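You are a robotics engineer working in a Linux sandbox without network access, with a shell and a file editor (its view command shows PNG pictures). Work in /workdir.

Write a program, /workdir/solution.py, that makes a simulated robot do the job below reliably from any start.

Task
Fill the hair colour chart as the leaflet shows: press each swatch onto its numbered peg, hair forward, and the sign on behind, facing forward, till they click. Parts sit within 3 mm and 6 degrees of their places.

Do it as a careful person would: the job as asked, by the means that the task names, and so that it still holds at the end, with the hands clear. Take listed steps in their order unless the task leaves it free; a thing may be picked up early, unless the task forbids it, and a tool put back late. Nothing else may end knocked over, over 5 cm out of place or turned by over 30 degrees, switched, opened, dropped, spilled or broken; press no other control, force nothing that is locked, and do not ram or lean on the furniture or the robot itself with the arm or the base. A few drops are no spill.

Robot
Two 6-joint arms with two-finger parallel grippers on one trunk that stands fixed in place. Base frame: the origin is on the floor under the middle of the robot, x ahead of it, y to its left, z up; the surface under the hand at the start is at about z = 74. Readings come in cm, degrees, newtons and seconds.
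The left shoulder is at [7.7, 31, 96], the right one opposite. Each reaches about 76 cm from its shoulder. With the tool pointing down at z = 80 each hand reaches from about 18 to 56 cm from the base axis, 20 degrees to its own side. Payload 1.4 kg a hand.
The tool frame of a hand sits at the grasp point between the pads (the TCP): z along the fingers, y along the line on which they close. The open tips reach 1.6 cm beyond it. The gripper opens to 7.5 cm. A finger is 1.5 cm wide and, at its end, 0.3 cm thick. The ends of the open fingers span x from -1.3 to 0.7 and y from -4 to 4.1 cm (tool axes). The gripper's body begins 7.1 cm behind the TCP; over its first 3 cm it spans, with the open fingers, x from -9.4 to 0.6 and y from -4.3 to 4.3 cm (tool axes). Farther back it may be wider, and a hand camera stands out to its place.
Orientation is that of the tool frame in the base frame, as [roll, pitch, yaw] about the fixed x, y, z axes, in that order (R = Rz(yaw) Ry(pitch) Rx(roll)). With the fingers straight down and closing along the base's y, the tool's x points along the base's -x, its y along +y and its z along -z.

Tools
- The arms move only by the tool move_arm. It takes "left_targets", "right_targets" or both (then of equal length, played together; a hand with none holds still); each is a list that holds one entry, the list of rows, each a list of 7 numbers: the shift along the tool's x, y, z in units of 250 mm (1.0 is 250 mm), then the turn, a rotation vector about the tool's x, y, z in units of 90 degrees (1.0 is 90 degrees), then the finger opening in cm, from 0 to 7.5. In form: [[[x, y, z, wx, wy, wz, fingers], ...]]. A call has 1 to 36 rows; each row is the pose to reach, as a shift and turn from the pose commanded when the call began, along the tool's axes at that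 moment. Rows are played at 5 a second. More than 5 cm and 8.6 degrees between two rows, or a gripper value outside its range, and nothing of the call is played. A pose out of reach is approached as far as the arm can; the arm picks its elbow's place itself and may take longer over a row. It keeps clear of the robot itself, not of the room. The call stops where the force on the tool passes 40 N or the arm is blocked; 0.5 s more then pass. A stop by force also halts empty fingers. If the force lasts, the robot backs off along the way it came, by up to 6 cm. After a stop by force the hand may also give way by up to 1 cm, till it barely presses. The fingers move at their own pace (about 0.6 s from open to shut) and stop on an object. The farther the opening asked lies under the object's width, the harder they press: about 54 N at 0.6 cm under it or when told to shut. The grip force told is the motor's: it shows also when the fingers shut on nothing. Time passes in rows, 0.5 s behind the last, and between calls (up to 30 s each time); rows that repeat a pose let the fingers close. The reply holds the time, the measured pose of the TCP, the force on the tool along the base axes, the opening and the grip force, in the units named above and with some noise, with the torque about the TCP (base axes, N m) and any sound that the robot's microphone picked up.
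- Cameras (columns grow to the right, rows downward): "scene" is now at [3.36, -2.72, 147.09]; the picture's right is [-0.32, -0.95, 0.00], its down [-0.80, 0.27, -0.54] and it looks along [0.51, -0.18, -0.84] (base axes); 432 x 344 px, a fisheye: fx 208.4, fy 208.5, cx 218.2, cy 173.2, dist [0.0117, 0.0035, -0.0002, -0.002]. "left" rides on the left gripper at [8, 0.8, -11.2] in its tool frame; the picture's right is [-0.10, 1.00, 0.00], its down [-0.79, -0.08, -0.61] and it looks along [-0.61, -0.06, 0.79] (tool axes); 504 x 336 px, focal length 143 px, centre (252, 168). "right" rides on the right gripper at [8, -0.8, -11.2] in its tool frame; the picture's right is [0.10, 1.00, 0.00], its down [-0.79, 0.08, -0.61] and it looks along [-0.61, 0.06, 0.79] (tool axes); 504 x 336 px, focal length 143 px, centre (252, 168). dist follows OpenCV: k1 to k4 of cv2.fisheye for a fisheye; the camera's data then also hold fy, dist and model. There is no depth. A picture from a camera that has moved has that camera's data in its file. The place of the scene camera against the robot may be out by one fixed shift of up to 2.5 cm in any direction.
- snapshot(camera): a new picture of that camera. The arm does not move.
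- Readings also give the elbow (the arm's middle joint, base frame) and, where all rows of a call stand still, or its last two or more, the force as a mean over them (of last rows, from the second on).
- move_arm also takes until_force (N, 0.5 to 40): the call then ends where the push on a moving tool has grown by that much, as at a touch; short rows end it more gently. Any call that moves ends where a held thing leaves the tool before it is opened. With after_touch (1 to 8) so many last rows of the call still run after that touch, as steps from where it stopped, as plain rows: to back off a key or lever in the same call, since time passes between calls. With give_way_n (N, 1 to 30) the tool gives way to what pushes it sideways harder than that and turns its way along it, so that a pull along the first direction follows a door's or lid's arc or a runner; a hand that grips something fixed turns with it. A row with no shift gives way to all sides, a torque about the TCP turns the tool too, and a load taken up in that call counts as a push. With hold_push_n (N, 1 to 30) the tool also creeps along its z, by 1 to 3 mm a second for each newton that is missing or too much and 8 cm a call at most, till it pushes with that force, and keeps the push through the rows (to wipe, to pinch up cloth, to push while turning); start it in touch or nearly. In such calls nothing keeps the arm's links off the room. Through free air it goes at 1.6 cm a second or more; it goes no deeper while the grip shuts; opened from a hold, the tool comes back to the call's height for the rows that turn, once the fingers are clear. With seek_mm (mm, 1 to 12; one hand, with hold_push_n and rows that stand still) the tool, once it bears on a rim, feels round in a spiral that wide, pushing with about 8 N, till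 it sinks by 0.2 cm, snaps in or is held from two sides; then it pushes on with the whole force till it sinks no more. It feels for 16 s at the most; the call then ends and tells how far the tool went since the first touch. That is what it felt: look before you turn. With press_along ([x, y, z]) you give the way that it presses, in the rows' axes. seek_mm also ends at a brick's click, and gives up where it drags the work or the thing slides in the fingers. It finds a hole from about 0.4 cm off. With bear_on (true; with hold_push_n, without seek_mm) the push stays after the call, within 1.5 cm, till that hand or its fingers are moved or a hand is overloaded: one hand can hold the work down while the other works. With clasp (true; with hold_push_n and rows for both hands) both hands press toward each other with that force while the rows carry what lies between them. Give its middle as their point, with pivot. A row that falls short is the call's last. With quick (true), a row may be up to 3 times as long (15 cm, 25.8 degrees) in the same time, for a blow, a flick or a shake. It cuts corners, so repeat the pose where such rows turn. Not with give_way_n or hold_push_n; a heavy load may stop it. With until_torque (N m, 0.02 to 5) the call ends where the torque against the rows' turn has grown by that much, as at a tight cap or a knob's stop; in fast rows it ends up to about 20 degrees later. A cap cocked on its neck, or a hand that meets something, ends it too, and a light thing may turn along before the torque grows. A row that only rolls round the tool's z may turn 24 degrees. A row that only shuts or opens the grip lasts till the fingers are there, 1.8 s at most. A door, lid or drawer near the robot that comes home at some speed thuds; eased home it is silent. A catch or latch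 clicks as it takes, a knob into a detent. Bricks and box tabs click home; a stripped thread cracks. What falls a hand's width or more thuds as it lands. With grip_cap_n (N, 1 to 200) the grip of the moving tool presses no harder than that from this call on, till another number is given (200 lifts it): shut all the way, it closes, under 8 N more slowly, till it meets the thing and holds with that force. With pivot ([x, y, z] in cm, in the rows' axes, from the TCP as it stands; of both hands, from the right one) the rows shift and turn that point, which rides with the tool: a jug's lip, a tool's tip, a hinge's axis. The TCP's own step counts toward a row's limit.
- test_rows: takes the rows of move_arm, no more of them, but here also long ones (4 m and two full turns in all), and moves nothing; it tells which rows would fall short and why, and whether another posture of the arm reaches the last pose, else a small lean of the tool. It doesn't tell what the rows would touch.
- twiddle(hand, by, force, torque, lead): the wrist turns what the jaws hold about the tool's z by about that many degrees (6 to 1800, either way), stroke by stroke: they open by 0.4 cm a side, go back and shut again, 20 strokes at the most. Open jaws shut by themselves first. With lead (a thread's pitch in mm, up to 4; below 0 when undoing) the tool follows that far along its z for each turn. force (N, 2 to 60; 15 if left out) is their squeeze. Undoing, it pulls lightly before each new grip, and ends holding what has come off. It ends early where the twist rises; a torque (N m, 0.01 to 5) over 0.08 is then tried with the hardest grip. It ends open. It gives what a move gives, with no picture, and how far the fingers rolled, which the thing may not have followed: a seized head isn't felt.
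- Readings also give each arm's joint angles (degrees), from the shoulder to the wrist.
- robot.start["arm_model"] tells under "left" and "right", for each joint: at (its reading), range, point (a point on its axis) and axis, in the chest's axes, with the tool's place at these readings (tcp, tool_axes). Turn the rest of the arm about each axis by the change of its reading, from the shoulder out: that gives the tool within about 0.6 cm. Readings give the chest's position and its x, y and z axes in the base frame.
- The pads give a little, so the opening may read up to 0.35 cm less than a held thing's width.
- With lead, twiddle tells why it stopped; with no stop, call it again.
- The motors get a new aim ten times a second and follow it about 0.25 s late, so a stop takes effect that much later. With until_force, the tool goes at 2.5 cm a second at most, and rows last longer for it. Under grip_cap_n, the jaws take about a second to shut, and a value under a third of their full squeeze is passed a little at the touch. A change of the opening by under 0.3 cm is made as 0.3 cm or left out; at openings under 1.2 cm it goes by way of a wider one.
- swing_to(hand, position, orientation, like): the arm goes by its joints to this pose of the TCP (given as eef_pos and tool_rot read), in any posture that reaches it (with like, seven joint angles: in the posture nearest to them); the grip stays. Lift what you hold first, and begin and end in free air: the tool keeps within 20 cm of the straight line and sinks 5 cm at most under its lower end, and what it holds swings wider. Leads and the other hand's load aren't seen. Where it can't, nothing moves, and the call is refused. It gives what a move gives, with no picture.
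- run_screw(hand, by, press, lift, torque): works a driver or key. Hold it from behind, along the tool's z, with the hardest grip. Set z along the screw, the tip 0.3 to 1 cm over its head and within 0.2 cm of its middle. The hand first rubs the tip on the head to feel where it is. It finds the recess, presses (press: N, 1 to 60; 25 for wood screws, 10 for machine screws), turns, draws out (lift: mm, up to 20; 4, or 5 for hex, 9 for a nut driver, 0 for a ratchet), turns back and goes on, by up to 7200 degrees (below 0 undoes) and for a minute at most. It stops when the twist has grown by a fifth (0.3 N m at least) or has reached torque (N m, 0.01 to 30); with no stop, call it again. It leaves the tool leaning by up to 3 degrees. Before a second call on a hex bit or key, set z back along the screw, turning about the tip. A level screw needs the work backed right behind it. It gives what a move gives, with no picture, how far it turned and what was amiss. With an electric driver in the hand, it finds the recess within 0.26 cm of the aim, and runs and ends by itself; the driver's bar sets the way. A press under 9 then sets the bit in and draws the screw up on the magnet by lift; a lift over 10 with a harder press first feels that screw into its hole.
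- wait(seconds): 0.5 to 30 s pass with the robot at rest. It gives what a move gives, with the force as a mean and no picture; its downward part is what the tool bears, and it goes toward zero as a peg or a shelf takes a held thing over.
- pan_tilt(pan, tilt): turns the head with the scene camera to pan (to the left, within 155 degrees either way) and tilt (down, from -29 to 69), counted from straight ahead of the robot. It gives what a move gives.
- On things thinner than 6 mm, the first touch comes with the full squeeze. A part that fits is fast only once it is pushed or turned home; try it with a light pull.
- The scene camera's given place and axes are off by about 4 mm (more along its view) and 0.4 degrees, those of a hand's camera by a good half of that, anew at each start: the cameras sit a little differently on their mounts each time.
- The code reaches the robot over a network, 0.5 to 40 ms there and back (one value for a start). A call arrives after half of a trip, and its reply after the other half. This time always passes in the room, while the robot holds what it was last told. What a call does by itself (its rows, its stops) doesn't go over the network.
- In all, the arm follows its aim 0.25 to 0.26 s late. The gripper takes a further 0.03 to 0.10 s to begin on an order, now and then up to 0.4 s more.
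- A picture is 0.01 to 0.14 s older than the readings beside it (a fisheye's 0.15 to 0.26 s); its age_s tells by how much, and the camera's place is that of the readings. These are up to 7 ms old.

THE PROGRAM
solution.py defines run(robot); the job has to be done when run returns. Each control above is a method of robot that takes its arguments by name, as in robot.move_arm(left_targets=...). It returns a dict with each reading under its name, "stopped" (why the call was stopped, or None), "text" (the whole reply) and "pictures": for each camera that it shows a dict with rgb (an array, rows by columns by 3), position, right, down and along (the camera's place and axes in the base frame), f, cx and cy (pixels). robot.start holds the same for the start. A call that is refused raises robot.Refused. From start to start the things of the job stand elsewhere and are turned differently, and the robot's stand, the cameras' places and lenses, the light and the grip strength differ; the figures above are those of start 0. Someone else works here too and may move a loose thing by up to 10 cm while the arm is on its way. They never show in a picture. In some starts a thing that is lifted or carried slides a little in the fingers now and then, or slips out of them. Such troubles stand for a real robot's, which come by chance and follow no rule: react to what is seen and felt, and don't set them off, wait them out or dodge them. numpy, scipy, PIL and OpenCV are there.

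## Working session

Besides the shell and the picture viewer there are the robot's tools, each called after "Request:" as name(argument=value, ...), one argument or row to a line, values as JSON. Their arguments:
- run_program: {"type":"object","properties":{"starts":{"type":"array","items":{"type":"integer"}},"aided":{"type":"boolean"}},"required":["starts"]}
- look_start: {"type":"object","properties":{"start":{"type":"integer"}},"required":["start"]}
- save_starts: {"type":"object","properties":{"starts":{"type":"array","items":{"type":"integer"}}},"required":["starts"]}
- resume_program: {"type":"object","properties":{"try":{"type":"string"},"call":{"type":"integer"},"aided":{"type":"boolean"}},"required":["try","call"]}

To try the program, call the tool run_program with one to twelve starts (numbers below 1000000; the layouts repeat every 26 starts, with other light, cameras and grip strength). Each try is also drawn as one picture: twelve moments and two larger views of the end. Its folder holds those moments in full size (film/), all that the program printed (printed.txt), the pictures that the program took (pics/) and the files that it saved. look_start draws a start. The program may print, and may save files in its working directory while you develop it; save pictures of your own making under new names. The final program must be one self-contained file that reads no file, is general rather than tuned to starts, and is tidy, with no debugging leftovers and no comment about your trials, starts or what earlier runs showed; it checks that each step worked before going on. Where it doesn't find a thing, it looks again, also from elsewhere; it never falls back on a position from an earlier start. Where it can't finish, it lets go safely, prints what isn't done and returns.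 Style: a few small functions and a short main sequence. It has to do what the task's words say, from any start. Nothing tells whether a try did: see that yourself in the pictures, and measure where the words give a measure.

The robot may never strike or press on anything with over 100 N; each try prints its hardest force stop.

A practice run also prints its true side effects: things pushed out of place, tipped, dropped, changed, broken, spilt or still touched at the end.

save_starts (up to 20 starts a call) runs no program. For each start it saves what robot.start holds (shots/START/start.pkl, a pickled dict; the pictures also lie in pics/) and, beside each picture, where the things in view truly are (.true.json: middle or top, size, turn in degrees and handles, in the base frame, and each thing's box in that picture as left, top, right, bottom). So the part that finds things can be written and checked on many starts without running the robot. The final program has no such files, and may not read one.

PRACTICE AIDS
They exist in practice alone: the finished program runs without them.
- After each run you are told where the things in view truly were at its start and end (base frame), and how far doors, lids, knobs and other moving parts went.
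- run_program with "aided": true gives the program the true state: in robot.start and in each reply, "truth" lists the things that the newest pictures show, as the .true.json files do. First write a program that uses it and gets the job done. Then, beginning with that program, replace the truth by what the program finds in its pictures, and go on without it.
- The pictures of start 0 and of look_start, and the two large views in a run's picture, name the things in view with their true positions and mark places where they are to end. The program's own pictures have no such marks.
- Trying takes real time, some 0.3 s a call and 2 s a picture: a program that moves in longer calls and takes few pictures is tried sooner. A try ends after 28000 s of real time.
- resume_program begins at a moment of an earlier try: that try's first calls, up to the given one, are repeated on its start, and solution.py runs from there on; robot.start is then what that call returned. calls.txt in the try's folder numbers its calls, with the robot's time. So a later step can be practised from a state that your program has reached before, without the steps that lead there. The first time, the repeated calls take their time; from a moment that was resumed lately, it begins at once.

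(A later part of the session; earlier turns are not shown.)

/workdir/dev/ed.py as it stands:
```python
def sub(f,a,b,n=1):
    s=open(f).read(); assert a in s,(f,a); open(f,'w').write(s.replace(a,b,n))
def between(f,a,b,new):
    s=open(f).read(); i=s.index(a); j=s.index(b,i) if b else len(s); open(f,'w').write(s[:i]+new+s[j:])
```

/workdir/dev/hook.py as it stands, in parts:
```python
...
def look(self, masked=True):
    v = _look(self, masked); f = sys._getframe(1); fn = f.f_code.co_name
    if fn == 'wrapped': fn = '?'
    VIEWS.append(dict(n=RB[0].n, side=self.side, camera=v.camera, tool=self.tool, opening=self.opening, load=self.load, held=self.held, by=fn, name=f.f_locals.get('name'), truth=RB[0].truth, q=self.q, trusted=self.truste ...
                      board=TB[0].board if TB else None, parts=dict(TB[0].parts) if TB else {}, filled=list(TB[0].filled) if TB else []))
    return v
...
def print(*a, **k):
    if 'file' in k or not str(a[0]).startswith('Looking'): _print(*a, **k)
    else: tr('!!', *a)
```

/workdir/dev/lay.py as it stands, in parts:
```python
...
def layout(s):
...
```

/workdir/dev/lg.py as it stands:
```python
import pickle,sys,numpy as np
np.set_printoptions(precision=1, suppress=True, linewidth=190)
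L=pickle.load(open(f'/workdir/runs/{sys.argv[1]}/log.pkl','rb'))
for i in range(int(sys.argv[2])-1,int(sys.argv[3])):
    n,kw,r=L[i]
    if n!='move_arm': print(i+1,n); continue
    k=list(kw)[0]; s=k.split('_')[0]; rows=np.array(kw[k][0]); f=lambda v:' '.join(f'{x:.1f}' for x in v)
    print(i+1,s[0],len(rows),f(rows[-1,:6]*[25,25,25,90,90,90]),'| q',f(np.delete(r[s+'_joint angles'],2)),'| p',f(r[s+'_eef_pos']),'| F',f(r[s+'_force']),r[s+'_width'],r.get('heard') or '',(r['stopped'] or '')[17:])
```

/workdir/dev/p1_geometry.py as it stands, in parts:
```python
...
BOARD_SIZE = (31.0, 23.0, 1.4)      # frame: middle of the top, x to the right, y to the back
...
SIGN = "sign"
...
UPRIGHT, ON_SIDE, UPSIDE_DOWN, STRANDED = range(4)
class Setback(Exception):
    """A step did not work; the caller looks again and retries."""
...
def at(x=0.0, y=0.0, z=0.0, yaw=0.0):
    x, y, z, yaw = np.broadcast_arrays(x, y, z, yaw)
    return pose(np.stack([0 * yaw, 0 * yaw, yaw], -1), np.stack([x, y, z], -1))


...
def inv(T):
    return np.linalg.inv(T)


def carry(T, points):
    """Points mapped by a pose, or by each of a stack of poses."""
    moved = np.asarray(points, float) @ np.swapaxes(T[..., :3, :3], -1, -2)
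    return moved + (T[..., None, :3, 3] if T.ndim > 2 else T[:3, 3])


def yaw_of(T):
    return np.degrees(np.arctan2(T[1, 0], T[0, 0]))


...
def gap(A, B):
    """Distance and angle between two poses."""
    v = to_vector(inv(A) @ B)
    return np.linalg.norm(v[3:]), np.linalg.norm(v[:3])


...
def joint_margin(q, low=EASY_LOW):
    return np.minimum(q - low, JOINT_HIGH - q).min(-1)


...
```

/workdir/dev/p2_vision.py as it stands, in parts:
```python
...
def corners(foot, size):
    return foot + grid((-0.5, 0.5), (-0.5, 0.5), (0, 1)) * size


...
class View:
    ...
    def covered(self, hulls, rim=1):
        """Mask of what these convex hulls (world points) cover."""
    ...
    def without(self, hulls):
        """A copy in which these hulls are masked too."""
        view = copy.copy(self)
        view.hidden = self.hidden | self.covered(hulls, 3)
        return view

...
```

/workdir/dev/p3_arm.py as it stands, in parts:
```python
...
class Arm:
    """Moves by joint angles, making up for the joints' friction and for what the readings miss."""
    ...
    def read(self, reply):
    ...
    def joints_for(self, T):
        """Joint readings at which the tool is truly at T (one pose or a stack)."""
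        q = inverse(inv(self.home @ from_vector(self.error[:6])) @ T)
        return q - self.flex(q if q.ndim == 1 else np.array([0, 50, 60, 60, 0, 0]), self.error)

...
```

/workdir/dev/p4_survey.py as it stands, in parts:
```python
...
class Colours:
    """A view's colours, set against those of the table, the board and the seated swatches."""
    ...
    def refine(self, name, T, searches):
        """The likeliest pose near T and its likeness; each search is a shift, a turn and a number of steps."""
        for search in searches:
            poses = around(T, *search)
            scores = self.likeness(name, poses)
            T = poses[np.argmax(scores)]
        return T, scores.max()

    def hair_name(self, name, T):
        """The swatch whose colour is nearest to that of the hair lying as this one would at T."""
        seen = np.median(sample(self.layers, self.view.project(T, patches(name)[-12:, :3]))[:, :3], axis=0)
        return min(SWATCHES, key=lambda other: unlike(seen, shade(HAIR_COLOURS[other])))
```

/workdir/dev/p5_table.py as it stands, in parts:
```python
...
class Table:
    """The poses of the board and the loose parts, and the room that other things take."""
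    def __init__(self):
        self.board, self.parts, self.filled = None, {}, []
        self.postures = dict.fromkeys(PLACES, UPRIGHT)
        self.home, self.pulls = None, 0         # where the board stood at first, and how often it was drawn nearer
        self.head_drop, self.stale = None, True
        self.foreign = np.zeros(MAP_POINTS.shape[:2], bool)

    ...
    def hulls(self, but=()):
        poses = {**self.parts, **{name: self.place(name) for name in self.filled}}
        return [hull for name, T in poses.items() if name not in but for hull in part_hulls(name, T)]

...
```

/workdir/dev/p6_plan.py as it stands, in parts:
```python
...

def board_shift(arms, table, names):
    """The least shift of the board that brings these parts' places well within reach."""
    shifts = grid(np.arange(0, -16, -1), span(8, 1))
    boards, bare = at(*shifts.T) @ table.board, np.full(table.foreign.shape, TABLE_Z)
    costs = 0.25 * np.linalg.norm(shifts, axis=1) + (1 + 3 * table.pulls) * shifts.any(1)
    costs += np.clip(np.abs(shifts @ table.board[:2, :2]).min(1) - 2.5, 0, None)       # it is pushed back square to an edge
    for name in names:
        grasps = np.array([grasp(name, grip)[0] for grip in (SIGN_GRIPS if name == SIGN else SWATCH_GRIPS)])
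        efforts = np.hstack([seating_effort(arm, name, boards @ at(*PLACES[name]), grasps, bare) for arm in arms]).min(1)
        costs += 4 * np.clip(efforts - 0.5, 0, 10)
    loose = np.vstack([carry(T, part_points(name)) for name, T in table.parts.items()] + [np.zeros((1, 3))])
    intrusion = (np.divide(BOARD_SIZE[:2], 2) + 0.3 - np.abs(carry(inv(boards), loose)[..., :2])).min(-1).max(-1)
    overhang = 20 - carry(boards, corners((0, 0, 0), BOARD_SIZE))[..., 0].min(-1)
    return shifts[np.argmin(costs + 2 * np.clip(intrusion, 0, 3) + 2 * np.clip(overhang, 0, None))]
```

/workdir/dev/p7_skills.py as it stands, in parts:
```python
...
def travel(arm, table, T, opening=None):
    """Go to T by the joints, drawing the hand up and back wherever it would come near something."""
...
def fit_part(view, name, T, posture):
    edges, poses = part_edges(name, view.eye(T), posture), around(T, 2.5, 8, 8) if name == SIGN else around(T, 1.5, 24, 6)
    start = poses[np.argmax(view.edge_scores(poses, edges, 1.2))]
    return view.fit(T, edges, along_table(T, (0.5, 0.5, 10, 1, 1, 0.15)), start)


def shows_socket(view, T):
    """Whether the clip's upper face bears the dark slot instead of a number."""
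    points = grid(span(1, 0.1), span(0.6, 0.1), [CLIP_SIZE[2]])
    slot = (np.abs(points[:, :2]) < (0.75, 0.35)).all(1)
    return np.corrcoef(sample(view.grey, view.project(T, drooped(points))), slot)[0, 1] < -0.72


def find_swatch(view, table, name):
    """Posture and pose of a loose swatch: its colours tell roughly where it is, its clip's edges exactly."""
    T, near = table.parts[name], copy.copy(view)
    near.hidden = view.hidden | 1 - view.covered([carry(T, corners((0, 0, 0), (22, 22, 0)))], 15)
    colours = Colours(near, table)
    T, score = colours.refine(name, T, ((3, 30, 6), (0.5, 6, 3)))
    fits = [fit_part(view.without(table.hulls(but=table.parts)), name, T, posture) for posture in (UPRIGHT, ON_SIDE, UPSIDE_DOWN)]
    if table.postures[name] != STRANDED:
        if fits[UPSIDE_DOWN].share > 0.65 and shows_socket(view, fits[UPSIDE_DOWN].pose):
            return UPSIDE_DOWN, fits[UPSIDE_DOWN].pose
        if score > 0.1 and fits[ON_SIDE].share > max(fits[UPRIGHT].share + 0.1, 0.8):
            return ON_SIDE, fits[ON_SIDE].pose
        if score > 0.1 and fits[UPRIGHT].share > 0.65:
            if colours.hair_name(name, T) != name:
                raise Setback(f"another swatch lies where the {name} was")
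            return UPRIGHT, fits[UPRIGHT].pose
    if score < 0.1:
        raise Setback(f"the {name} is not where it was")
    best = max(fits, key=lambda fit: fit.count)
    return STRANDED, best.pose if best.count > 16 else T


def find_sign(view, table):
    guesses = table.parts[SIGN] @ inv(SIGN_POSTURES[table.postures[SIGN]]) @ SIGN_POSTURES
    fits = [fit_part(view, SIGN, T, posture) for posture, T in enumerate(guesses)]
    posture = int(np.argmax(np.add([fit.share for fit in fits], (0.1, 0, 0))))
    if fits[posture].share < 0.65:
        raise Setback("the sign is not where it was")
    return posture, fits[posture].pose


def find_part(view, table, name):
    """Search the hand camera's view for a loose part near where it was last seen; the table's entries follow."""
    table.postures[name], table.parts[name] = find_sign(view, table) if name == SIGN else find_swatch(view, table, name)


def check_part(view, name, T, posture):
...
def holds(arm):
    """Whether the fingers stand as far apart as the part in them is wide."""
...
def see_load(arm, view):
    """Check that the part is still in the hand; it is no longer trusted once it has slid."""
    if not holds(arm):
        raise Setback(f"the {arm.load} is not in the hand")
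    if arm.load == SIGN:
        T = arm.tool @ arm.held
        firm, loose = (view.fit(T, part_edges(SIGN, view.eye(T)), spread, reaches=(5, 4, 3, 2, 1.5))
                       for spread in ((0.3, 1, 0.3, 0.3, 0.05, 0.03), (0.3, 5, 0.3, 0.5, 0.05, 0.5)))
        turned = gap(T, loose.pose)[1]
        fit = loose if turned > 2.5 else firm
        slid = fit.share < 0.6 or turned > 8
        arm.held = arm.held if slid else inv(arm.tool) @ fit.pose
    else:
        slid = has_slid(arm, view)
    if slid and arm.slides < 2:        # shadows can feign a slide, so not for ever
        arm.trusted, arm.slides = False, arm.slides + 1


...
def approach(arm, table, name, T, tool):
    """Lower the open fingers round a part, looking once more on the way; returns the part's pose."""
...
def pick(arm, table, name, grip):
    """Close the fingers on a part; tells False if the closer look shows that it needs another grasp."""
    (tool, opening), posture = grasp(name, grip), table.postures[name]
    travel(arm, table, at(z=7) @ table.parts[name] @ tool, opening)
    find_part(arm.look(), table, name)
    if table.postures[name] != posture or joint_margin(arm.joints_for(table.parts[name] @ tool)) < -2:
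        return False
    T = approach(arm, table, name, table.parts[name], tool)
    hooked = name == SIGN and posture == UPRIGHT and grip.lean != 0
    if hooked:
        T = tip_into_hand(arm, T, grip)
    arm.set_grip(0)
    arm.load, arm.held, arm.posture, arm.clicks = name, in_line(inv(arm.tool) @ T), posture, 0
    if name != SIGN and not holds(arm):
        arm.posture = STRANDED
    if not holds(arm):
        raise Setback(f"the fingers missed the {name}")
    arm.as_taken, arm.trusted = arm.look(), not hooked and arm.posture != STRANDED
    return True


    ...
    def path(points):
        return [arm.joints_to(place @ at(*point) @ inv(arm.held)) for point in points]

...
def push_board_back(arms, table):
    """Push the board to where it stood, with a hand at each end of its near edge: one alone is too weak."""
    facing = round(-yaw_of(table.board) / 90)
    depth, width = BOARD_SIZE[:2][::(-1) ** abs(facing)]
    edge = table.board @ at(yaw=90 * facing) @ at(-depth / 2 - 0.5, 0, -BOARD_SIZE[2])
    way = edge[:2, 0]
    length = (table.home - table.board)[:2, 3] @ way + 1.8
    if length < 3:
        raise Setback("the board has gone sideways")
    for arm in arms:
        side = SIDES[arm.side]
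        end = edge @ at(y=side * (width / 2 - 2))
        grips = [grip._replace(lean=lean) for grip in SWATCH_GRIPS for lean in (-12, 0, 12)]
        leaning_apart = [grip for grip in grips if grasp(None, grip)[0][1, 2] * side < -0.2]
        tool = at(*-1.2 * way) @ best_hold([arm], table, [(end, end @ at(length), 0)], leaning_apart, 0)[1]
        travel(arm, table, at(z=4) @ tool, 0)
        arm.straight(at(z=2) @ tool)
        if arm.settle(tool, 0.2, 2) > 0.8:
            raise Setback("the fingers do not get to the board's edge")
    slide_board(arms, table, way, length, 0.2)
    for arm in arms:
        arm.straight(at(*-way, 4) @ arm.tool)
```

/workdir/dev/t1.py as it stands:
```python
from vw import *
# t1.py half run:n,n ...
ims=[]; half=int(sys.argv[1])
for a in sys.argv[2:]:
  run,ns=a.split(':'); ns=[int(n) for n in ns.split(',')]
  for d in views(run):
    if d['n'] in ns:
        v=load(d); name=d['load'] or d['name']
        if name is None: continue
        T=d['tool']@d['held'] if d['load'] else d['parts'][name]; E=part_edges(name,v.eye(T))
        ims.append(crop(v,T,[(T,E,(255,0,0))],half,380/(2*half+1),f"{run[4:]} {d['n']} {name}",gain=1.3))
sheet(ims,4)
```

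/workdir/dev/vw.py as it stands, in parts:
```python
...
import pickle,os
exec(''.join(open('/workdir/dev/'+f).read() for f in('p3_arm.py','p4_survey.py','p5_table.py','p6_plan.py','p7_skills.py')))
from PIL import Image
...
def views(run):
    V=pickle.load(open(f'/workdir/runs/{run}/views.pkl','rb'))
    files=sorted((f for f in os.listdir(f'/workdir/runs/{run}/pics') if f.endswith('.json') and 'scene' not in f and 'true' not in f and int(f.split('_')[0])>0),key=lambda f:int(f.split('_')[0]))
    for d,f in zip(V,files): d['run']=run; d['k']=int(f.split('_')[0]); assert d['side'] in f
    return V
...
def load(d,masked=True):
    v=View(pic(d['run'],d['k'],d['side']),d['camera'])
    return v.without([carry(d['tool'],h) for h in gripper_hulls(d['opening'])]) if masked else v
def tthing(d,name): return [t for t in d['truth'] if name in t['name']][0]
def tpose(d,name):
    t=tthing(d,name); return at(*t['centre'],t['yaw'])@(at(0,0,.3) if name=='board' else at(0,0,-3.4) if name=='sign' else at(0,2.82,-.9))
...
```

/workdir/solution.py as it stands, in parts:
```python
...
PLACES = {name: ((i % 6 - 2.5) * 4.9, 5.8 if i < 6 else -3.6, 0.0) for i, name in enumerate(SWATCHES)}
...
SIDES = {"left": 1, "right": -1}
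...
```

```bash
cd /workdir/dev; awk '$1>=119 && $1<=160' ../runs/029_start19/trace.txt | cut -c1-170; python lg.py 029_start19 127 153 | cut -c1-170; python t1.py 60 029_start19:953,963 029_start18:940,719
```

```text
124 survey [38.46 -1.94] 172 missing [] tilted [('black ', [45.0, -11.3, 76.7], 22)] off []
124 BOARD pulled [0. 0.] 0 [0. 7.]
157 survey [38.3   4.93] 170 missing [] tilted [] off []
157 PICK black right (0, 180, 15, 0, 10, 0)
160  part ['0.93/28', '0.71/17', '0.47/14'] [0.73 0.04 0.04 0.06] POSTURE3 true[ 42.76  -6.72  75.4  142.  ] tilt 0
127 snapshot
128 l 2 0.1 -0.3 3.7 1.2 0.0 1.0 | q 42.9 47.8 82.3 51.2 84.6 -59.0 | p 37.8 3.5 78.3 | F 1.4 -2.4 0.6 3.03  
129 l 1 0.3 0.6 -0.4 -0.4 -0.2 -0.5 | q 42.5 48.2 82.1 51.5 84.5 -59.3 | p 37.9 3.7 78.1 | F -1.6 0.9 -0.3 3.03  
130 l 1 0.0 0.3 -1.0 -1.6 -0.4 -0.3 | q 42.3 48.1 82.1 51.4 84.7 -59.3 | p 38.1 3.9 78.1 | F -1.1 1.0 -1.3 3.03  
131 l 1 -0.5 -0.1 -0.1 -0.1 -0.7 0.5 | q 42.4 47.7 82.2 51.2 84.4 -59.4 | p 38.1 3.7 78.4 | F 0.4 -1.1 -0.7 3.03  
132 l 1 0.8 -0.7 2.6 1.8 1.8 -0.7 | q 42.3 48.9 82.8 49.2 84.7 -59.2 | p 38.2 3.7 77.2 | F 0.6 0.6 1.4 3.03  
133 l 1 -0.1 -0.1 -0.0 0.7 -0.3 0.5 | q 42.3 49.7 82.4 49.9 84.5 -59.5 | p 38.0 3.8 76.9 | F -3.0 2.6 2.1 3.03  
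134 l 4 -0.2 0.3 -0.5 -0.7 -0.2 0.0 | q 42.4 49.6 82.4 49.6 84.7 -59.5 | p 38.0 3.7 76.9 | F -1.1 1.4 1.2 1.38  
135 l 3 3.8 -1.1 -0.8 1.4 4.2 -1.3 | q 41.6 47.6 86.0 46.5 83.8 -60.2 | p 38.1 4.2 76.9 | F 3.5 -10.5 -2.6 1.38  
136 l 2 1.3 -0.6 -0.1 1.0 2.0 -0.4 | q 41.3 47.1 86.9 45.6 83.4 -60.5 | p 38.1 4.3 76.9 | F 3.0 -11.7 -3.2 1.38  
137 l 2 0.7 -0.3 0.0 0.7 1.2 -0.3 | q 41.3 47.0 87.1 45.4 83.3 -60.5 | p 38.1 4.3 76.9 | F 2.5 -11.7 -3.8 1.38  
138 l 2 0.7 -0.4 0.4 1.2 1.5 -0.3 | q 41.1 46.9 87.3 45.5 83.3 -60.7 | p 38.1 4.5 76.9 | F 1.1 -12.1 -2.1 1.38  
139 l 2 0.7 -0.1 -0.5 -0.1 0.8 -0.3 | q 40.5 46.6 87.9 45.7 83.2 -61.5 | p 38.2 5.0 76.9 | F 2.1 -11.6 -4.4 1.38  
140 l 2 0.5 -0.1 0.1 0.0 -0.1 0.0 | q 39.8 45.9 89.3 45.2 83.3 -62.3 | p 38.2 5.7 76.9 | F 0.6 -11.0 -4.5 1.38  
141 l 2 0.6 -0.1 0.1 0.0 -0.1 0.0 | q 39.3 45.2 90.6 44.6 83.3 -63.0 | p 38.1 6.2 76.9 | F 1.5 -12.0 -4.3 1.38  
142 l 2 0.5 -0.1 0.1 0.0 -0.1 0.0 | q 38.8 44.6 91.6 44.3 83.3 -63.6 | p 38.1 6.7 76.9 | F 2.4 -12.4 -5.4 1.38  
143 l 2 0.4 -0.1 0.1 0.0 -0.1 0.0 | q 38.1 44.0 92.8 44.0 83.4 -64.2 | p 38.1 7.4 76.9 | F 1.5 -11.0 -4.6 1.38  
144 l 2 0.6 -0.1 0.1 0.0 -0.1 0.0 | q 37.6 43.3 94.1 43.3 83.4 -64.8 | p 38.1 7.9 76.9 | F 2.4 -11.6 -7.8 1.38  
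145 l 2 1.0 -0.4 0.0 0.6 1.1 -0.3 | q 36.8 42.6 95.4 43.0 83.5 -65.5 | p 38.0 8.7 76.9 | F 2.3 -12.7 -4.8 1.38  
146 l 2 0.7 -0.2 0.1 -0.0 -0.1 0.0 | q 35.8 41.6 97.3 42.3 83.6 -66.5 | p 38.0 9.6 76.9 | F 0.6 -11.0 -1.9 1.38  
147 l 2 0.9 -0.2 0.2 -0.0 -0.2 0.0 | q 34.6 40.5 99.3 41.5 83.4 -67.7 | p 37.9 10.6 76.9 | F 1.3 -10.5 -4.9 1.38  
148 l 2 0.5 -0.1 0.1 -0.0 -0.1 0.0 | q 33.9 40.1 100.2 41.4 83.6 -68.4 | p 37.9 11.2 76.9 | F 1.9 -11.1 -3.4 1.38  
149 l 2 -0.3 0.1 0.6 0.6 0.3 -0.3 | q 34.0 40.2 100.1 41.5 83.6 -68.3 | p 37.9 11.2 76.9 | F -3.6 -8.2 -3.6 1.38  
150 l 3 -5.4 2.4 -0.4 -5.9 -11.8 3.8 | q 34.1 40.3 99.9 41.1 82.9 -68.4 | p 38.0 10.8 76.8 | F -2.2 2.2 0.7 1.38  
151 l 4 -0.4 0.2 0.1 -0.2 -0.8 0.3 | q 34.2 40.3 99.9 41.1 82.9 -68.5 | p 37.9 10.7 76.8 | F -1.5 0.8 0.4 2.97  
152 l 3 -0.7 0.0 -4.6 -0.8 -0.3 0.4 | q 34.1 35.8 97.6 48.2 82.8 -68.6 | p 37.8 10.8 80.6 | F -1.1 0.7 -1.1 2.97  
153 l 34 31.2 -21.9 -17.6 -4.1 -0.2 -144.7 | q -42.5 10.5 98.3 75.7 89.4 -1.2 | p 25.0 47.3 96.1 | F 0.3 0.0 -0.4 2.97  
```

View /tmp/a.png

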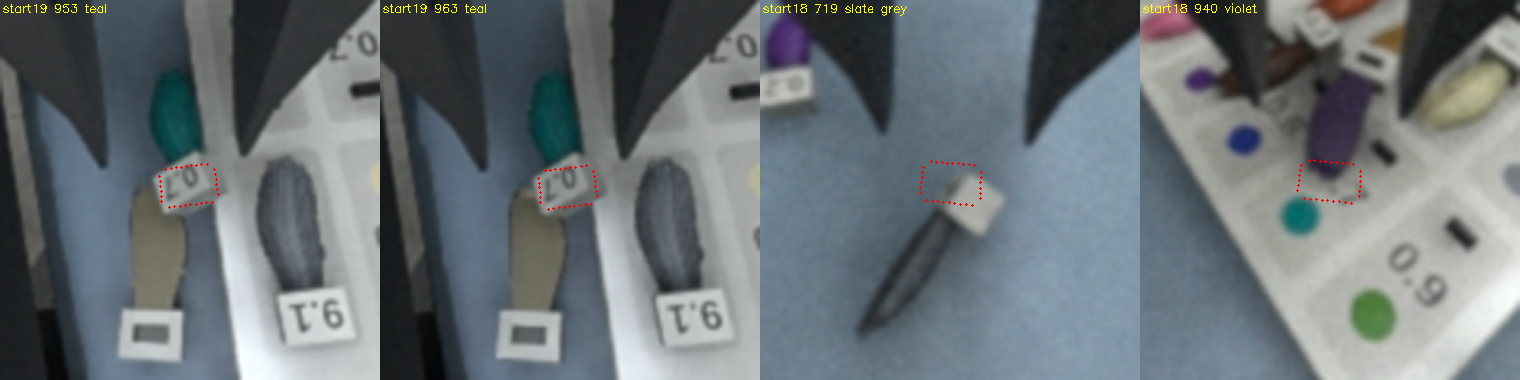

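```bash
cd /workdir/dev; cat > /tmp/e.py <<'E'
import sys; sys.path.insert(0,'/workdir/dev')
from ed import *
between('p7_skills.py','def find_swatch','def find_sign','''def find_swatch(view, table, name):
    """Posture and pose of a loose swatch: its colours tell roughly where it is, its clip's edges exactly."""
    T, near = table.parts[name], copy.copy(view)
    near.hidden = view.hidden | 1 - view.covered([carry(T, corners((0, 0, 0), (22, 22, 0)))], 15)
    colours, view = Colours(near, table), view.without(table.hulls(but=table.parts))
    T, score = colours.refine(name, T, ((3, 30, 6), (0.5, 6, 3)))
    fits = [fit_part(view, name, T, posture) for posture in (UPRIGHT, ON_SIDE, UPSIDE_DOWN)]
    if table.postures[name] != STRANDED:
        if fits[UPSIDE_DOWN].share > 0.65 and shows_socket(view, fits[UPSIDE_DOWN].pose):
            return UPSIDE_DOWN, fits[UPSIDE_DOWN].pose
        if score > 0.1 and fits[ON_SIDE].share > max(fits[UPRIGHT].share + 0.1, 0.8):
            return ON_SIDE, fits[ON_SIDE].pose
        if score > 0.1 and fits[UPRIGHT].share > 0.65:
            if colours.hair_name(name, T) != name:
                raise Setback(f"another swatch lies where the {name} was")
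            return UPRIGHT, fits[UPRIGHT].pose
    reverse = colours.refine(name, T @ at(y=-7.4, yaw=180), ((1.5, 24, 4),))[0]       # colours miss a clip on the white board
    ends = [(fit, T) for fit in fits] + [(fit_part(view, name, reverse, posture), reverse) for posture in (UPRIGHT, ON_SIDE)]
    fit, T = max(ends, key=lambda end: end[0].count)
    if fit.count < 17 and score < 0.1:
        raise Setback(f"the {name} is not where it was")
    return STRANDED, T if fit.count < 17 else fit.pose


''')
sub('p7_skills.py','''    travel(arm, table, at(z=7) @ table.parts[name] @ tool, opening)
    find_part(arm.look(), table, name)
    if table.postures[name] != posture or joint_margin(arm.joints_for(table.parts[name] @ tool)) < -2:
        return False
    T = approach(arm, table, name, table.parts[name], tool)''','''    planned = table.parts[name]
    travel(arm, table, at(z=7) @ planned @ tool, opening)
    T = find_part(arm.look(), table, name)
    if table.postures[name] != posture or gap(planned, T)[1] > 45 or joint_margin(arm.joints_for(T @ tool)) < -2:
        return False
    T = approach(arm, table, name, T, tool)''')
sub('p7_skills.py','''if name == SIGN else find_swatch(view, table, name)
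''','''if name == SIGN else find_swatch(view, table, name)
    return table.parts[name]
''')
sub('p6_plan.py','''    costs += np.clip(np.abs(shifts @ table.board[:2, :2]).min(1) - 2.5, 0, None)       # it is pushed back square to an edge
''','''    costs += np.clip(np.abs(shifts @ near_edge(table.board)[0][:2, 1]) - 2.5, 0, None)       # it is pushed back square to that edge
''')
sub('p6_plan.py','''for name, T in table.parts.items()] + [np.zeros((1, 3))])''','''for name, T in table.parts.items() if table.postures[name] != STRANDED] + [np.zeros((1, 3))])''')
sub('p6_plan.py','def board_shift','''def near_edge(board):
    """The middle of the board's edge that faces the robot, with x pointing across the board; and its length."""
    facing = round(-yaw_of(board) / 90)
    depth, width = BOARD_SIZE[:2][::(-1) ** abs(facing)]
    return board @ at(yaw=90 * facing) @ at(-depth / 2, 0, -BOARD_SIZE[2]), width


def board_shift''')
sub('p7_skills.py','''    facing = round(-yaw_of(table.board) / 90)
    depth, width = BOARD_SIZE[:2][::(-1) ** abs(facing)]
    edge = table.board @ at(yaw=90 * facing) @ at(-depth / 2 - 0.5, 0, -BOARD_SIZE[2])
''','''    edge, width = near_edge(table.board)
''')
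sub('p7_skills.py','end = edge @ at(y=side * (width / 2 - 2))','end = edge @ at(-0.5, side * (width / 2 - 2))')
E
python /tmp/e.py; cat > t19.py <<'E'
"""stranded swatches: hand search against truth"""
from vw import *
import glob
for f in sorted(glob.glob('/workdir/runs/02[789]_*/views.pkl')):
    run=f.split('/')[3]; seen=set(); out=[]
    for d in views(run):
        if d['by']=='pick' and not d['load'] and d['tool'][2,3]-d['parts'][d['name']][2,3]>7.3:
            n=d['name']; t=tthing(d,n); key=(n,tuple(np.round(t['centre'])))
            if t['centre'][2]<75.3 or key in seen or d['parts'][n][2,3]<75: continue
            seen.add(key); tb=Table(); tb.board=d['board']; tb.parts=dict(d['parts']); tb.filled=d['filled']; tb.postures[n]=STRANDED
            W=tpose(d,'board')@inv(tb.board); truth=tpose(d,n)
            try: T=find_swatch(load(d),tb,n)[1]
            except Setback: out.append(f"{d['n']}:X"); continue
            e=(inv(truth)@W@T)[:3,3]; y=round((yaw_of(W@T)-t['yaw']+180)%360-180)
            out.append('ok' if abs(e[0])<.6 and abs(e[1])<.8 and abs(y)<20 else f"{d['n']}:{n[:4]}({e[0]:.1f},{e[1]:.1f},{y}) t{t['tilt']} z{t['centre'][2]}")
    print(run,out.count('ok'),[o for o in out if o!='ok'])
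E
python t19.py; cat t_plan.py | head -30
```

```text
027_start18 5 ['176:ches(0.8,-0.3,-28) t0 z76.3', '324:copp(0.1,-5.9,-179) t170 z75.9', '492:plat(-0.0,-5.5,179) t170 z75.9', '766:rose(0.2,-7.6,178) t0 z76.3', '846:viol(0.0,-8.2,-175) t25 z76.8']
027_start19 8 ['128:blac(1.9,-0.0,-25) t0 z76.3', '999:viol(0.9,0.4,-3) t13 z76.9']
028_start18 17 ['650:plat(0.4,-1.9,-20) t10 z76.9', '781:slat(1.3,-7.4,-163) t0 z76.3', '830:slat(-2.4,0.2,18) t0 z76.3', '993:cher(0.0,-5.3,-180) t170 z75.9', '1857:moss(1.4,1.8,25) t159 z76.6']
028_start19 20 ['875:slat(0.0,-0.1,180) t0 z76.3', '1294:viol(-1.0,-0.9,-9) t0 z76.3']
029_start18 5 ['940:viol(0.9,-6.3,-166) t167 z76.0']
029_start19 9 ['432:gold(-0.3,-7.3,-179) t19 z77.2']
from lay import *
import pickle,time
exec(''.join(open(f).read() for f in('p3_arm.py','p4_survey.py','p5_table.py','p6_plan.py')))
np.set_printoptions(precision=2, suppress=True, linewidth=190)
class R: start=pickle.load(open('../shots/2/start.pkl','rb'))
arms=[Arm(R,s) for s in SIDES]
for s in map(int,sys.argv[1:]):
    L=layout(s); t=time.time(); tb=Table(); tb.board=L['board']; tb.parts={n:L[n] for n in PLACES}
    sh=board_shift(arms,tb,PLACES); tb.board=at(*sh)@tb.board; out=[]
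    for n in PLACES:
        o=n[:3]+':'
        try:
            for k in range(4):
                r=Route(arms,tb,n); arm,g=r.first_grasp(tb.parts[n]); arm.held=inv(grasp(n,g._replace(lean=0,skew=0))[0]); spot=r.next_spot(arm)
                o+=f'{arm.side[0].upper()}{g.tilt}'+(f'l{g.lean}' if g.lean else '')+(f's{g.skew}' if g.skew else '')+(f'a{g.along}' if g.along else '')
                if spot is None: break
                tb.parts[n]=spot
        except Setback as e: o+='!!!'
        out.append(o); del tb.parts[n]; tb.filled.append(n)
    print(s,round(time.time()-t),sh,' '.join(out))
```

```bash
cd /workdir/dev; cat > /tmp/e.py <<'E'
import sys; sys.path.insert(0,'/workdir/dev')
from ed import *
sub('p7_skills.py','''    fit, T = max(ends, key=lambda end: end[0].count)
''','''    fit, T = max(ends, key=lambda end: end[0].count - 15 * sum(gap(end[1], miss)[0] < 2.5 for miss in table.misses))
''')
sub('p7_skills.py','''    if not holds(arm):
        raise Setback(f"the fingers missed the {name}")''','''    if not holds(arm):
        table.misses.append(T)
        raise Setback(f"the fingers missed the {name}")''')
sub('p5_table.py','''        self.postures = dict.fromkeys(PLACES, UPRIGHT)
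''','''        self.postures = dict.fromkeys(PLACES, UPRIGHT)
        self.misses = []                        # where a part was thought to be but the fingers found none
''')
E
python /tmp/e.py; cat > t21.py <<'E'
from lay import *
import pickle,time
exec(''.join(open(f).read() for f in('p3_arm.py','p4_survey.py','p5_table.py','p6_plan.py')))
class R: start=pickle.load(open('../shots/2/start.pkl','rb'))
arms=[Arm(R,s) for s in SIDES]
for s in range(26):
    L=layout(s); tb=Table(); tb.board=L['board']; tb.parts={n:L[n] for n in PLACES}
    sh=board_shift(arms,tb,PLACES); print(s,sh,round(float(sh@near_edge(tb.board)[0][:2,1]),1),end=' | ')
E
python t21.py; ./mk.sh p[1-8]_*.py hook.py; python -c "import ast;ast.parse(open('/workdir/solution.py').read())"
```

```text
0 [-9. -1.] 1.4 | 1 [-7. -2.] -1.6 | 2 [-6. -2.] -2.0 | 3 [-8.  3.] 1.7 | 4 [0. 0.] 0.0 | 5 [0. 0.] 0.0 | 6 [-5. -1.] -1.1 | 7 [0. 0.] 0.0 | 8 [-6. -2.] -2.0 | 9 [0. 0.] 0.0 | 10 [-4.  2.] 0.7 | 11 [-1.  2.] 1.9 | 12 [-2.  2.] 1.6 | 13 [0. 0.] 0.0 | 14 [-6. -1.] -1.2 | 15 [-7.  1.] 1.2 | 16 [0. 0.] 0.0 | 17 [-3.  0.] -0.5 | 18 [0. 0.] 0.0 | 19 [0. 0.] 0.0 | 20 [-2.  0.] 0.1 | 21 [-10.  -1.] 2.3 | 22 [-5. -1.] -1.0 | 23 [-2.  0.] -0.2 | 24 [-1. -1.] -0.8 | 25 [-8.  0.] -2.5 | 
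```

Request:
run_program(
  starts=[7,9,13,18,19,20],
  aided=true,
)

```text
start 7: the program ran to its end; ended at 1148 s after 730 calls; force stops 0; side effects: none; picture: runs/030_start7/film.png
truly, at the start (base frame, cm): colour chart board middle [44.9, -0.1, 75.1], turned 94.0 degrees; rose pink hair swatch middle [45.6, 22.5, 74.9], turned -79.0 degrees; copper hair swatch middle [40.7, 28.0, 74.9], turned -96.0 degrees; teal hair swatch middle [43.7, 33.6, 74.9], turned -80.0 degrees; platinum hair swatch middle [60.4, 21.0, 74.9], turned -106.0 degrees; cherry red hair swatch middle [61.0, 28.0, 74.9], turned -94.0 degrees; black hair swatch middle [62.0, 39.0, 74.9], turned -102.0 degrees; moss green hair swatch middle [47.4, -20.9, 74.9], turned -65.0 degrees; golden hair swatch middle [39.7, -28.1, 74.9], turned -101.0 degrees; violet hair swatch middle [36.7, -36.6, 74.9], turned -86.0 degrees; chestnut hair swatch middle [58.4, -22.2, 74.9], turned -102.0 degrees; ink blue hair swatch middle [59.1, -28.4, 74.9], turned -98.0 degrees; slate grey hair swatch middle [48.5, -37.1, 74.9], turned -127.0 degrees; hair colour sign middle [72.2, -18.0, 74.8], turned 60.0 degrees
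truly, at the end (base frame, cm): colour chart board middle [44.9, -0.1, 75.1], turned 94.0 degrees; rose pink hair swatch middle [51.8, -7.0, 76.3], turned 94.0 degrees; copper hair swatch middle [42.1, -2.8, 76.3], turned 94.0 degrees; teal hair swatch middle [50.7, 7.7, 76.3], turned 94.0 degrees; platinum hair swatch middle [41.3, 6.9, 76.3], turned 93.0 degrees; cherry red hair swatch middle [52.2, -11.9, 76.3], turned 94.0 degrees; black hair swatch middle [42.8, -12.6, 76.3], turned 93.0 degrees; moss green hair swatch middle [50.3, 12.6, 76.3], turned 95.0 degrees; golden hair swatch middle [41.7, 2.2, 76.3], turned 95.0 degrees; violet hair swatch middle [51.5, -2.1, 76.3], turned 93.0 degrees; chestnut hair swatch middle [42.4, -7.6, 76.3], turned 95.0 degrees; ink blue hair swatch middle [51.1, 2.8, 76.3], turned 95.0 degrees; slate grey hair swatch middle [41.0, 11.9, 76.3], turned 95.0 degrees; hair colour sign middle [35.0, -0.9, 78.8], turned 94.0 degrees
The chart is complete.

start 9: the program ran to its end; ended at 900 s after 616 calls; force stops 0; side effects: none; picture: runs/030_start9/film.png
truly, at the start (base frame, cm): colour chart board middle [41.8, -4.8, 75.1], turned -10.0 degrees; rose pink hair swatch middle [43.6, 15.5, 74.9], turned -70.0 degrees; copper hair swatch middle [35.0, 22.9, 74.9], turned -105.0 degrees; teal hair swatch middle [42.0, 29.5, 74.9], turned -80.0 degrees; platinum hair swatch middle [58.2, 15.8, 74.9], turned -136.0 degrees; cherry red hair swatch middle [50.7, 23.6, 74.9], turned -83.0 degrees; black hair swatch middle [61.7, 34.2, 74.9], turned -92.0 degrees; moss green hair swatch middle [47.6, -24.8, 74.9], turned -66.0 degrees; golden hair swatch middle [32.8, -29.3, 74.9], turned -91.0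 degrees; violet hair swatch middle [36.0, -42.3, 74.9], turned -93.0 degrees; chestnut hair swatch middle [57.6, -26.1, 74.9], turned 128.0 degrees; ink blue hair swatch middle [56.4, -33.8, 74.9], turned -69.0 degrees; slate grey hair swatch middle [51.0, -41.9, 74.9], turned -77.0 degrees; hair colour sign middle [65.7, -32.1, 77.4], turned -82.0 degrees
truly, at the end (base frame, cm): colour chart board middle [41.8, -4.8, 75.1], turned -10.0 degrees; rose pink hair swatch middle [33.4, -9.7, 76.3], turned -12.0 degrees; copper hair swatch middle [40.0, -1.4, 76.3], turned -11.0 degrees; teal hair swatch middle [47.9, -12.4, 76.3], turned -10.0 degrees; platinum hair swatch middle [49.6, -3.2, 76.3], turned -11.0 degrees; cherry red hair swatch middle [28.6, -8.8, 76.3], turned -11.0 degrees; black hair swatch middle [30.4, 0.4, 76.3], turned -10.0 degrees; moss green hair swatch middle [52.7, -13.3, 76.3], turned -10.0 degrees; golden hair swatch middle [44.8, -2.3, 76.3], turned -10.0 degrees; violet hair swatch middle [38.3, -10.6, 76.3], turned -10.0 degrees; chestnut hair swatch middle [35.2, -0.5, 76.3], turned -9.0 degrees; ink blue hair swatch middle [43.1, -11.5, 76.3], turned -11.0 degrees; slate grey hair swatch middle [54.5, -4.1, 76.3], turned -9.0 degrees; hair colour sign middle [43.6, 5.0, 78.8], turned -10.0 degrees
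The chart is complete.

start 13: the program ran to its end; ended at 797 s after 559 calls; force stops 0; side effects: none; picture: runs/030_start13/film.png
truly, at the start (base frame, cm): colour chart board middle [43.7, -1.8, 75.1], turned -91.0 degrees; rose pink hair swatch middle [43.6, 22.5, 74.9], turned -105.0 degrees; copper hair swatch middle [39.3, 28.3, 74.9], turned -95.0 degrees; teal hair swatch middle [45.9, 37.7, 74.9], turned -60.0 degrees; platinum hair swatch middle [57.9, 19.8, 74.9], turned -86.0 degrees; cherry red hair swatch middle [54.6, 25.0, 74.9], turned -79.0 degrees; black hair swatch middle [63.8, 38.7, 74.9], turned -118.0 degrees; moss green hair swatch middle [47.5, -21.9, 74.9], turned 82.0 degrees; golden hair swatch middle [37.1, -23.8, 74.9], turned -127.0 degrees; violet hair swatch middle [42.4, -39.5, 74.9], turned -85.0 degrees; chestnut hair swatch middle [61.7, -16.3, 74.9], turned -82.0 degrees; ink blue hair swatch middle [58.1, -28.8, 74.9], turned -98.0 degrees; slate grey hair swatch middle [53.5, -36.9, 74.9], turned -104.0 degrees; hair colour sign middle [72.0, -22.2, 77.4], turned -91.0 degrees
truly, at the end (base frame, cm): colour chart board middle [43.7, -1.8, 75.1], turned -91.0 degrees; rose pink hair swatch middle [37.4, 5.6, 76.3], turned -91.0 degrees; copper hair swatch middle [46.7, 0.5, 76.3], turned -91.0 degrees; teal hair swatch middle [37.1, -9.1, 76.3], turned -91.0 degrees; platinum hair swatch middle [46.5, -9.3, 76.3], turned -90.0 degrees; cherry red hair swatch middle [37.5, 10.5, 76.3], turned -91.0 degrees; black hair swatch middle [46.9, 10.3, 76.3], turned -91.0 degrees; moss green hair swatch middle [37.0, -14.1, 76.3], turned -90.0 degrees; golden hair swatch middle [46.6,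 -4.3, 76.3], turned -92.0 degrees; violet hair swatch middle [37.3, 0.7, 76.3], turned -90.0 degrees; chestnut hair swatch middle [46.8, 5.4, 76.3], turned -90.0 degrees; ink blue hair swatch middle [37.2, -4.2, 76.3], turned -91.0 degrees; slate grey hair swatch middle [46.4, -14.2, 76.3], turned -91.0 degrees; hair colour sign middle [53.6, -2.0, 78.8], turned -91.0 degrees
The chart is complete.

start 18: the program ran to its end; ended at 1201 s after 734 calls; force stops 0; side effects: none; picture: runs/030_start18/film.png
truly, at the start (base frame, cm): colour chart board middle [41.8, -10.9, 75.1], turned -175.0 degrees; rose pink hair swatch middle [39.0, 6.0, 74.9], turned -74.0 degrees; copper hair swatch middle [44.5, 15.7, 74.9], turned -63.0 degrees; teal hair swatch middle [37.4, 27.2, 74.9], turned -87.0 degrees; platinum hair swatch middle [59.6, 8.4, 74.9], turned 115.0 degrees; cherry red hair swatch middle [59.3, 15.5, 74.9], turned -82.0 degrees; black hair swatch middle [54.7, 24.7, 74.9], turned -164.0 degrees; moss green hair swatch middle [44.5, -31.6, 74.9], turned -72.0 degrees; golden hair swatch middle [46.7, -37.6, 74.9], turned -99.0 degrees; violet hair swatch middle [48.1, -48.6, 74.9], turned 22.0 degrees; chestnut hair swatch middle [60.0, -32.3, 74.9], turned 102.0 degrees; ink blue hair swatch middle [60.5, -39.1, 74.9], turned -83.0 degrees; slate grey hair swatch middle [68.5, -45.8, 74.9], turned 93.0 degrees; hair colour sign middle [70.1, -23.7, 77.4], turned -86.0 degrees
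truly, at the end (base frame, cm): colour chart board middle [41.8, -10.9, 75.1], turned -175.0 degrees; rose pink hair swatch middle [48.5, -3.9, 76.3], turned -175.0 degrees; copper hair swatch middle [44.5, -13.7, 76.3], turned -175.0 degrees; teal hair swatch middle [33.9, -5.1, 76.3], turned -174.0 degrees; platinum hair swatch middle [34.7, -14.5, 76.3], turned -175.0 degrees; cherry red hair swatch middle [53.5, -3.5, 76.3], turned -176.0 degrees; black hair swatch middle [54.3, -12.9, 76.3], turned -176.0 degrees; moss green hair swatch middle [29.0, -5.5, 76.3], turned -175.0 degrees; golden hair swatch middle [39.6, -14.1, 76.3], turned -175.0 degrees; violet hair swatch middle [43.6, -4.3, 76.3], turned -174.0 degrees; chestnut hair swatch middle [49.4, -13.3, 76.3], turned -176.0 degrees; ink blue hair swatch middle [38.9, -4.7, 76.3], turned -176.0 degrees; slate grey hair swatch middle [29.8, -14.9, 76.3], turned -174.0 degrees; hair colour sign middle [42.6, -20.8, 78.8], turned -175.0 degrees
The chart is complete.

start 19: the program ran to its end; ended at 1086 s after 662 calls; force stops 0; side effects: none; picture: runs/030_start19/film.png
truly, at the start (base frame, cm): colour chart board middle [39.1, -1.0, 75.1], turned 172.0 degrees; rose pink hair swatch middle [43.7, 20.9, 74.9], turned -37.0 degrees; copper hair swatch middle [46.7, 27.9, 74.9], turned -90.0 degrees; teal hair swatch middle [36.0, 29.0, 74.9], turned -79.0 degrees; platinum hair swatch middle [52.8, 20.0, 74.9], turned -106.0 degrees; cherry red hair swatch middle [56.5, 26.2, 74.9], turned -88.0 degrees; black hair swatch middle [47.7, 34.9, 74.9], turned 138.0 degrees; moss green hair swatch middle [45.5, -20.3, 74.9], turned -112.0 degrees; golden hair swatch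 middle [34.0, -22.2, 74.9], turned -75.0 degrees; violet hair swatch middle [48.6, -35.5, 74.9], turned 177.0 degrees; chestnut hair swatch middle [56.6, -21.6, 74.9], turned -103.0 degrees; ink blue hair swatch middle [64.2, -29.9, 74.9], turned 85.0 degrees; slate grey hair swatch middle [57.9, -36.8, 74.9], turned -75.0 degrees; hair colour sign middle [70.5, -17.9, 77.4], turned -121.0 degrees
truly, at the end (base frame, cm): colour chart board middle [39.1, -1.0, 75.1], turned 172.0 degrees; rose pink hair swatch middle [47.3, 4.2, 76.3], turned 172.0 degrees; copper hair swatch middle [41.1, -4.3, 76.3], turned 172.0 degrees; teal hair swatch middle [32.8, 6.4, 76.3], turned 172.0 degrees; platinum hair swatch middle [31.4, -2.9, 76.3], turned 171.0 degrees; cherry red hair swatch middle [52.1, 3.5, 76.3], turned 172.0 degrees; black hair swatch middle [50.8, -5.8, 76.3], turned 171.0 degrees; moss green hair swatch middle [27.9, 7.1, 76.3], turned 172.0 degrees; golden hair swatch middle [36.3, -3.6, 76.3], turned 171.0 degrees; violet hair swatch middle [42.5, 5.0, 76.3], turned 171.0 degrees; chestnut hair swatch middle [45.9, -5.1, 76.3], turned 173.0 degrees; ink blue hair swatch middle [37.6, 5.7, 76.3], turned 172.0 degrees; slate grey hair swatch middle [26.6, -2.2, 76.3], turned 172.0 degrees; hair colour sign middle [37.7, -10.8, 78.8], turned 172.0 degrees
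The chart is complete.

start 20: the program ran to its end; ended at 412 s after 238 calls; force stops 0; side effects: none; picture: runs/030_start20/film.png
truly, at the start (base frame, cm): colour chart board middle [48.9, 9.3, 75.1], turned -88.0 degrees; rose pink hair swatch middle [43.9, 32.5, 74.9], turned -79.0 degrees; copper hair swatch middle [47.1, 39.0, 74.9], turned -91.0 degrees; teal hair swatch middle [46.1, 45.3, 74.9], turned -89.0 degrees; platinum hair swatch middle [60.6, 31.1, 74.9], turned -77.0 degrees; cherry red hair swatch middle [59.7, 37.5, 74.9], turned -81.0 degrees; black hair swatch middle [64.7, 48.4, 74.9], turned 48.0 degrees; moss green hair swatch middle [39.9, -10.8, 74.9], turned -70.0 degrees; golden hair swatch middle [44.6, -17.3, 74.9], turned -102.0 degrees; violet hair swatch middle [39.6, -24.4, 74.9], turned -59.0 degrees; chestnut hair swatch middle [52.7, -10.6, 74.9], turned -80.0 degrees; ink blue hair swatch middle [55.8, -17.0, 74.9], turned -89.0 degrees; slate grey hair swatch middle [63.5, -28.1, 74.9], turned 110.0 degrees; hair colour sign middle [72.9, -17.7, 77.4], turned -94.0 degrees
truly, at the end (base frame, cm): colour chart board middle [46.9, 9.3, 75.1], turned -87.0 degrees; rose pink hair swatch middle [43.9, 32.5, 74.9], turned -79.0 degrees; copper hair swatch middle [47.1, 39.0, 74.9], turned -91.0 degrees; teal hair swatch middle [46.1, 45.3, 74.9], turned -89.0 degrees; platinum hair swatch middle [60.6, 31.1, 74.9], turned -77.0 degrees; cherry red hair swatch middle [59.7, 37.5, 74.9], turned -81.0 degrees; black hair swatch middle [70.5, 51.4, 74.9], turned 33.0 degrees; moss green hair swatch middle [39.9, -10.8, 74.9], turned -70.0 degrees; golden hair swatch middle [44.6, -17.3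, 74.9], turned -102.0 degrees; violet hair swatch middle [39.6, -24.4, 74.9], turned -59.0 degrees; chestnut hair swatch middle [52.7, -10.6, 74.9], turned -80.0 degrees; ink blue hair swatch middle [55.8, -17.0, 74.9], turned -89.0 degrees; slate grey hair swatch middle [63.5, -28.1, 74.9], turned 110.0 degrees; hair colour sign middle [72.9, -17.7, 77.4], turned -94.0 degrees
Not done: black, chestnut, copper, golden, platinum, slate grey, cherry red, rose pink, violet, ink blue, teal, moss green, sign
```

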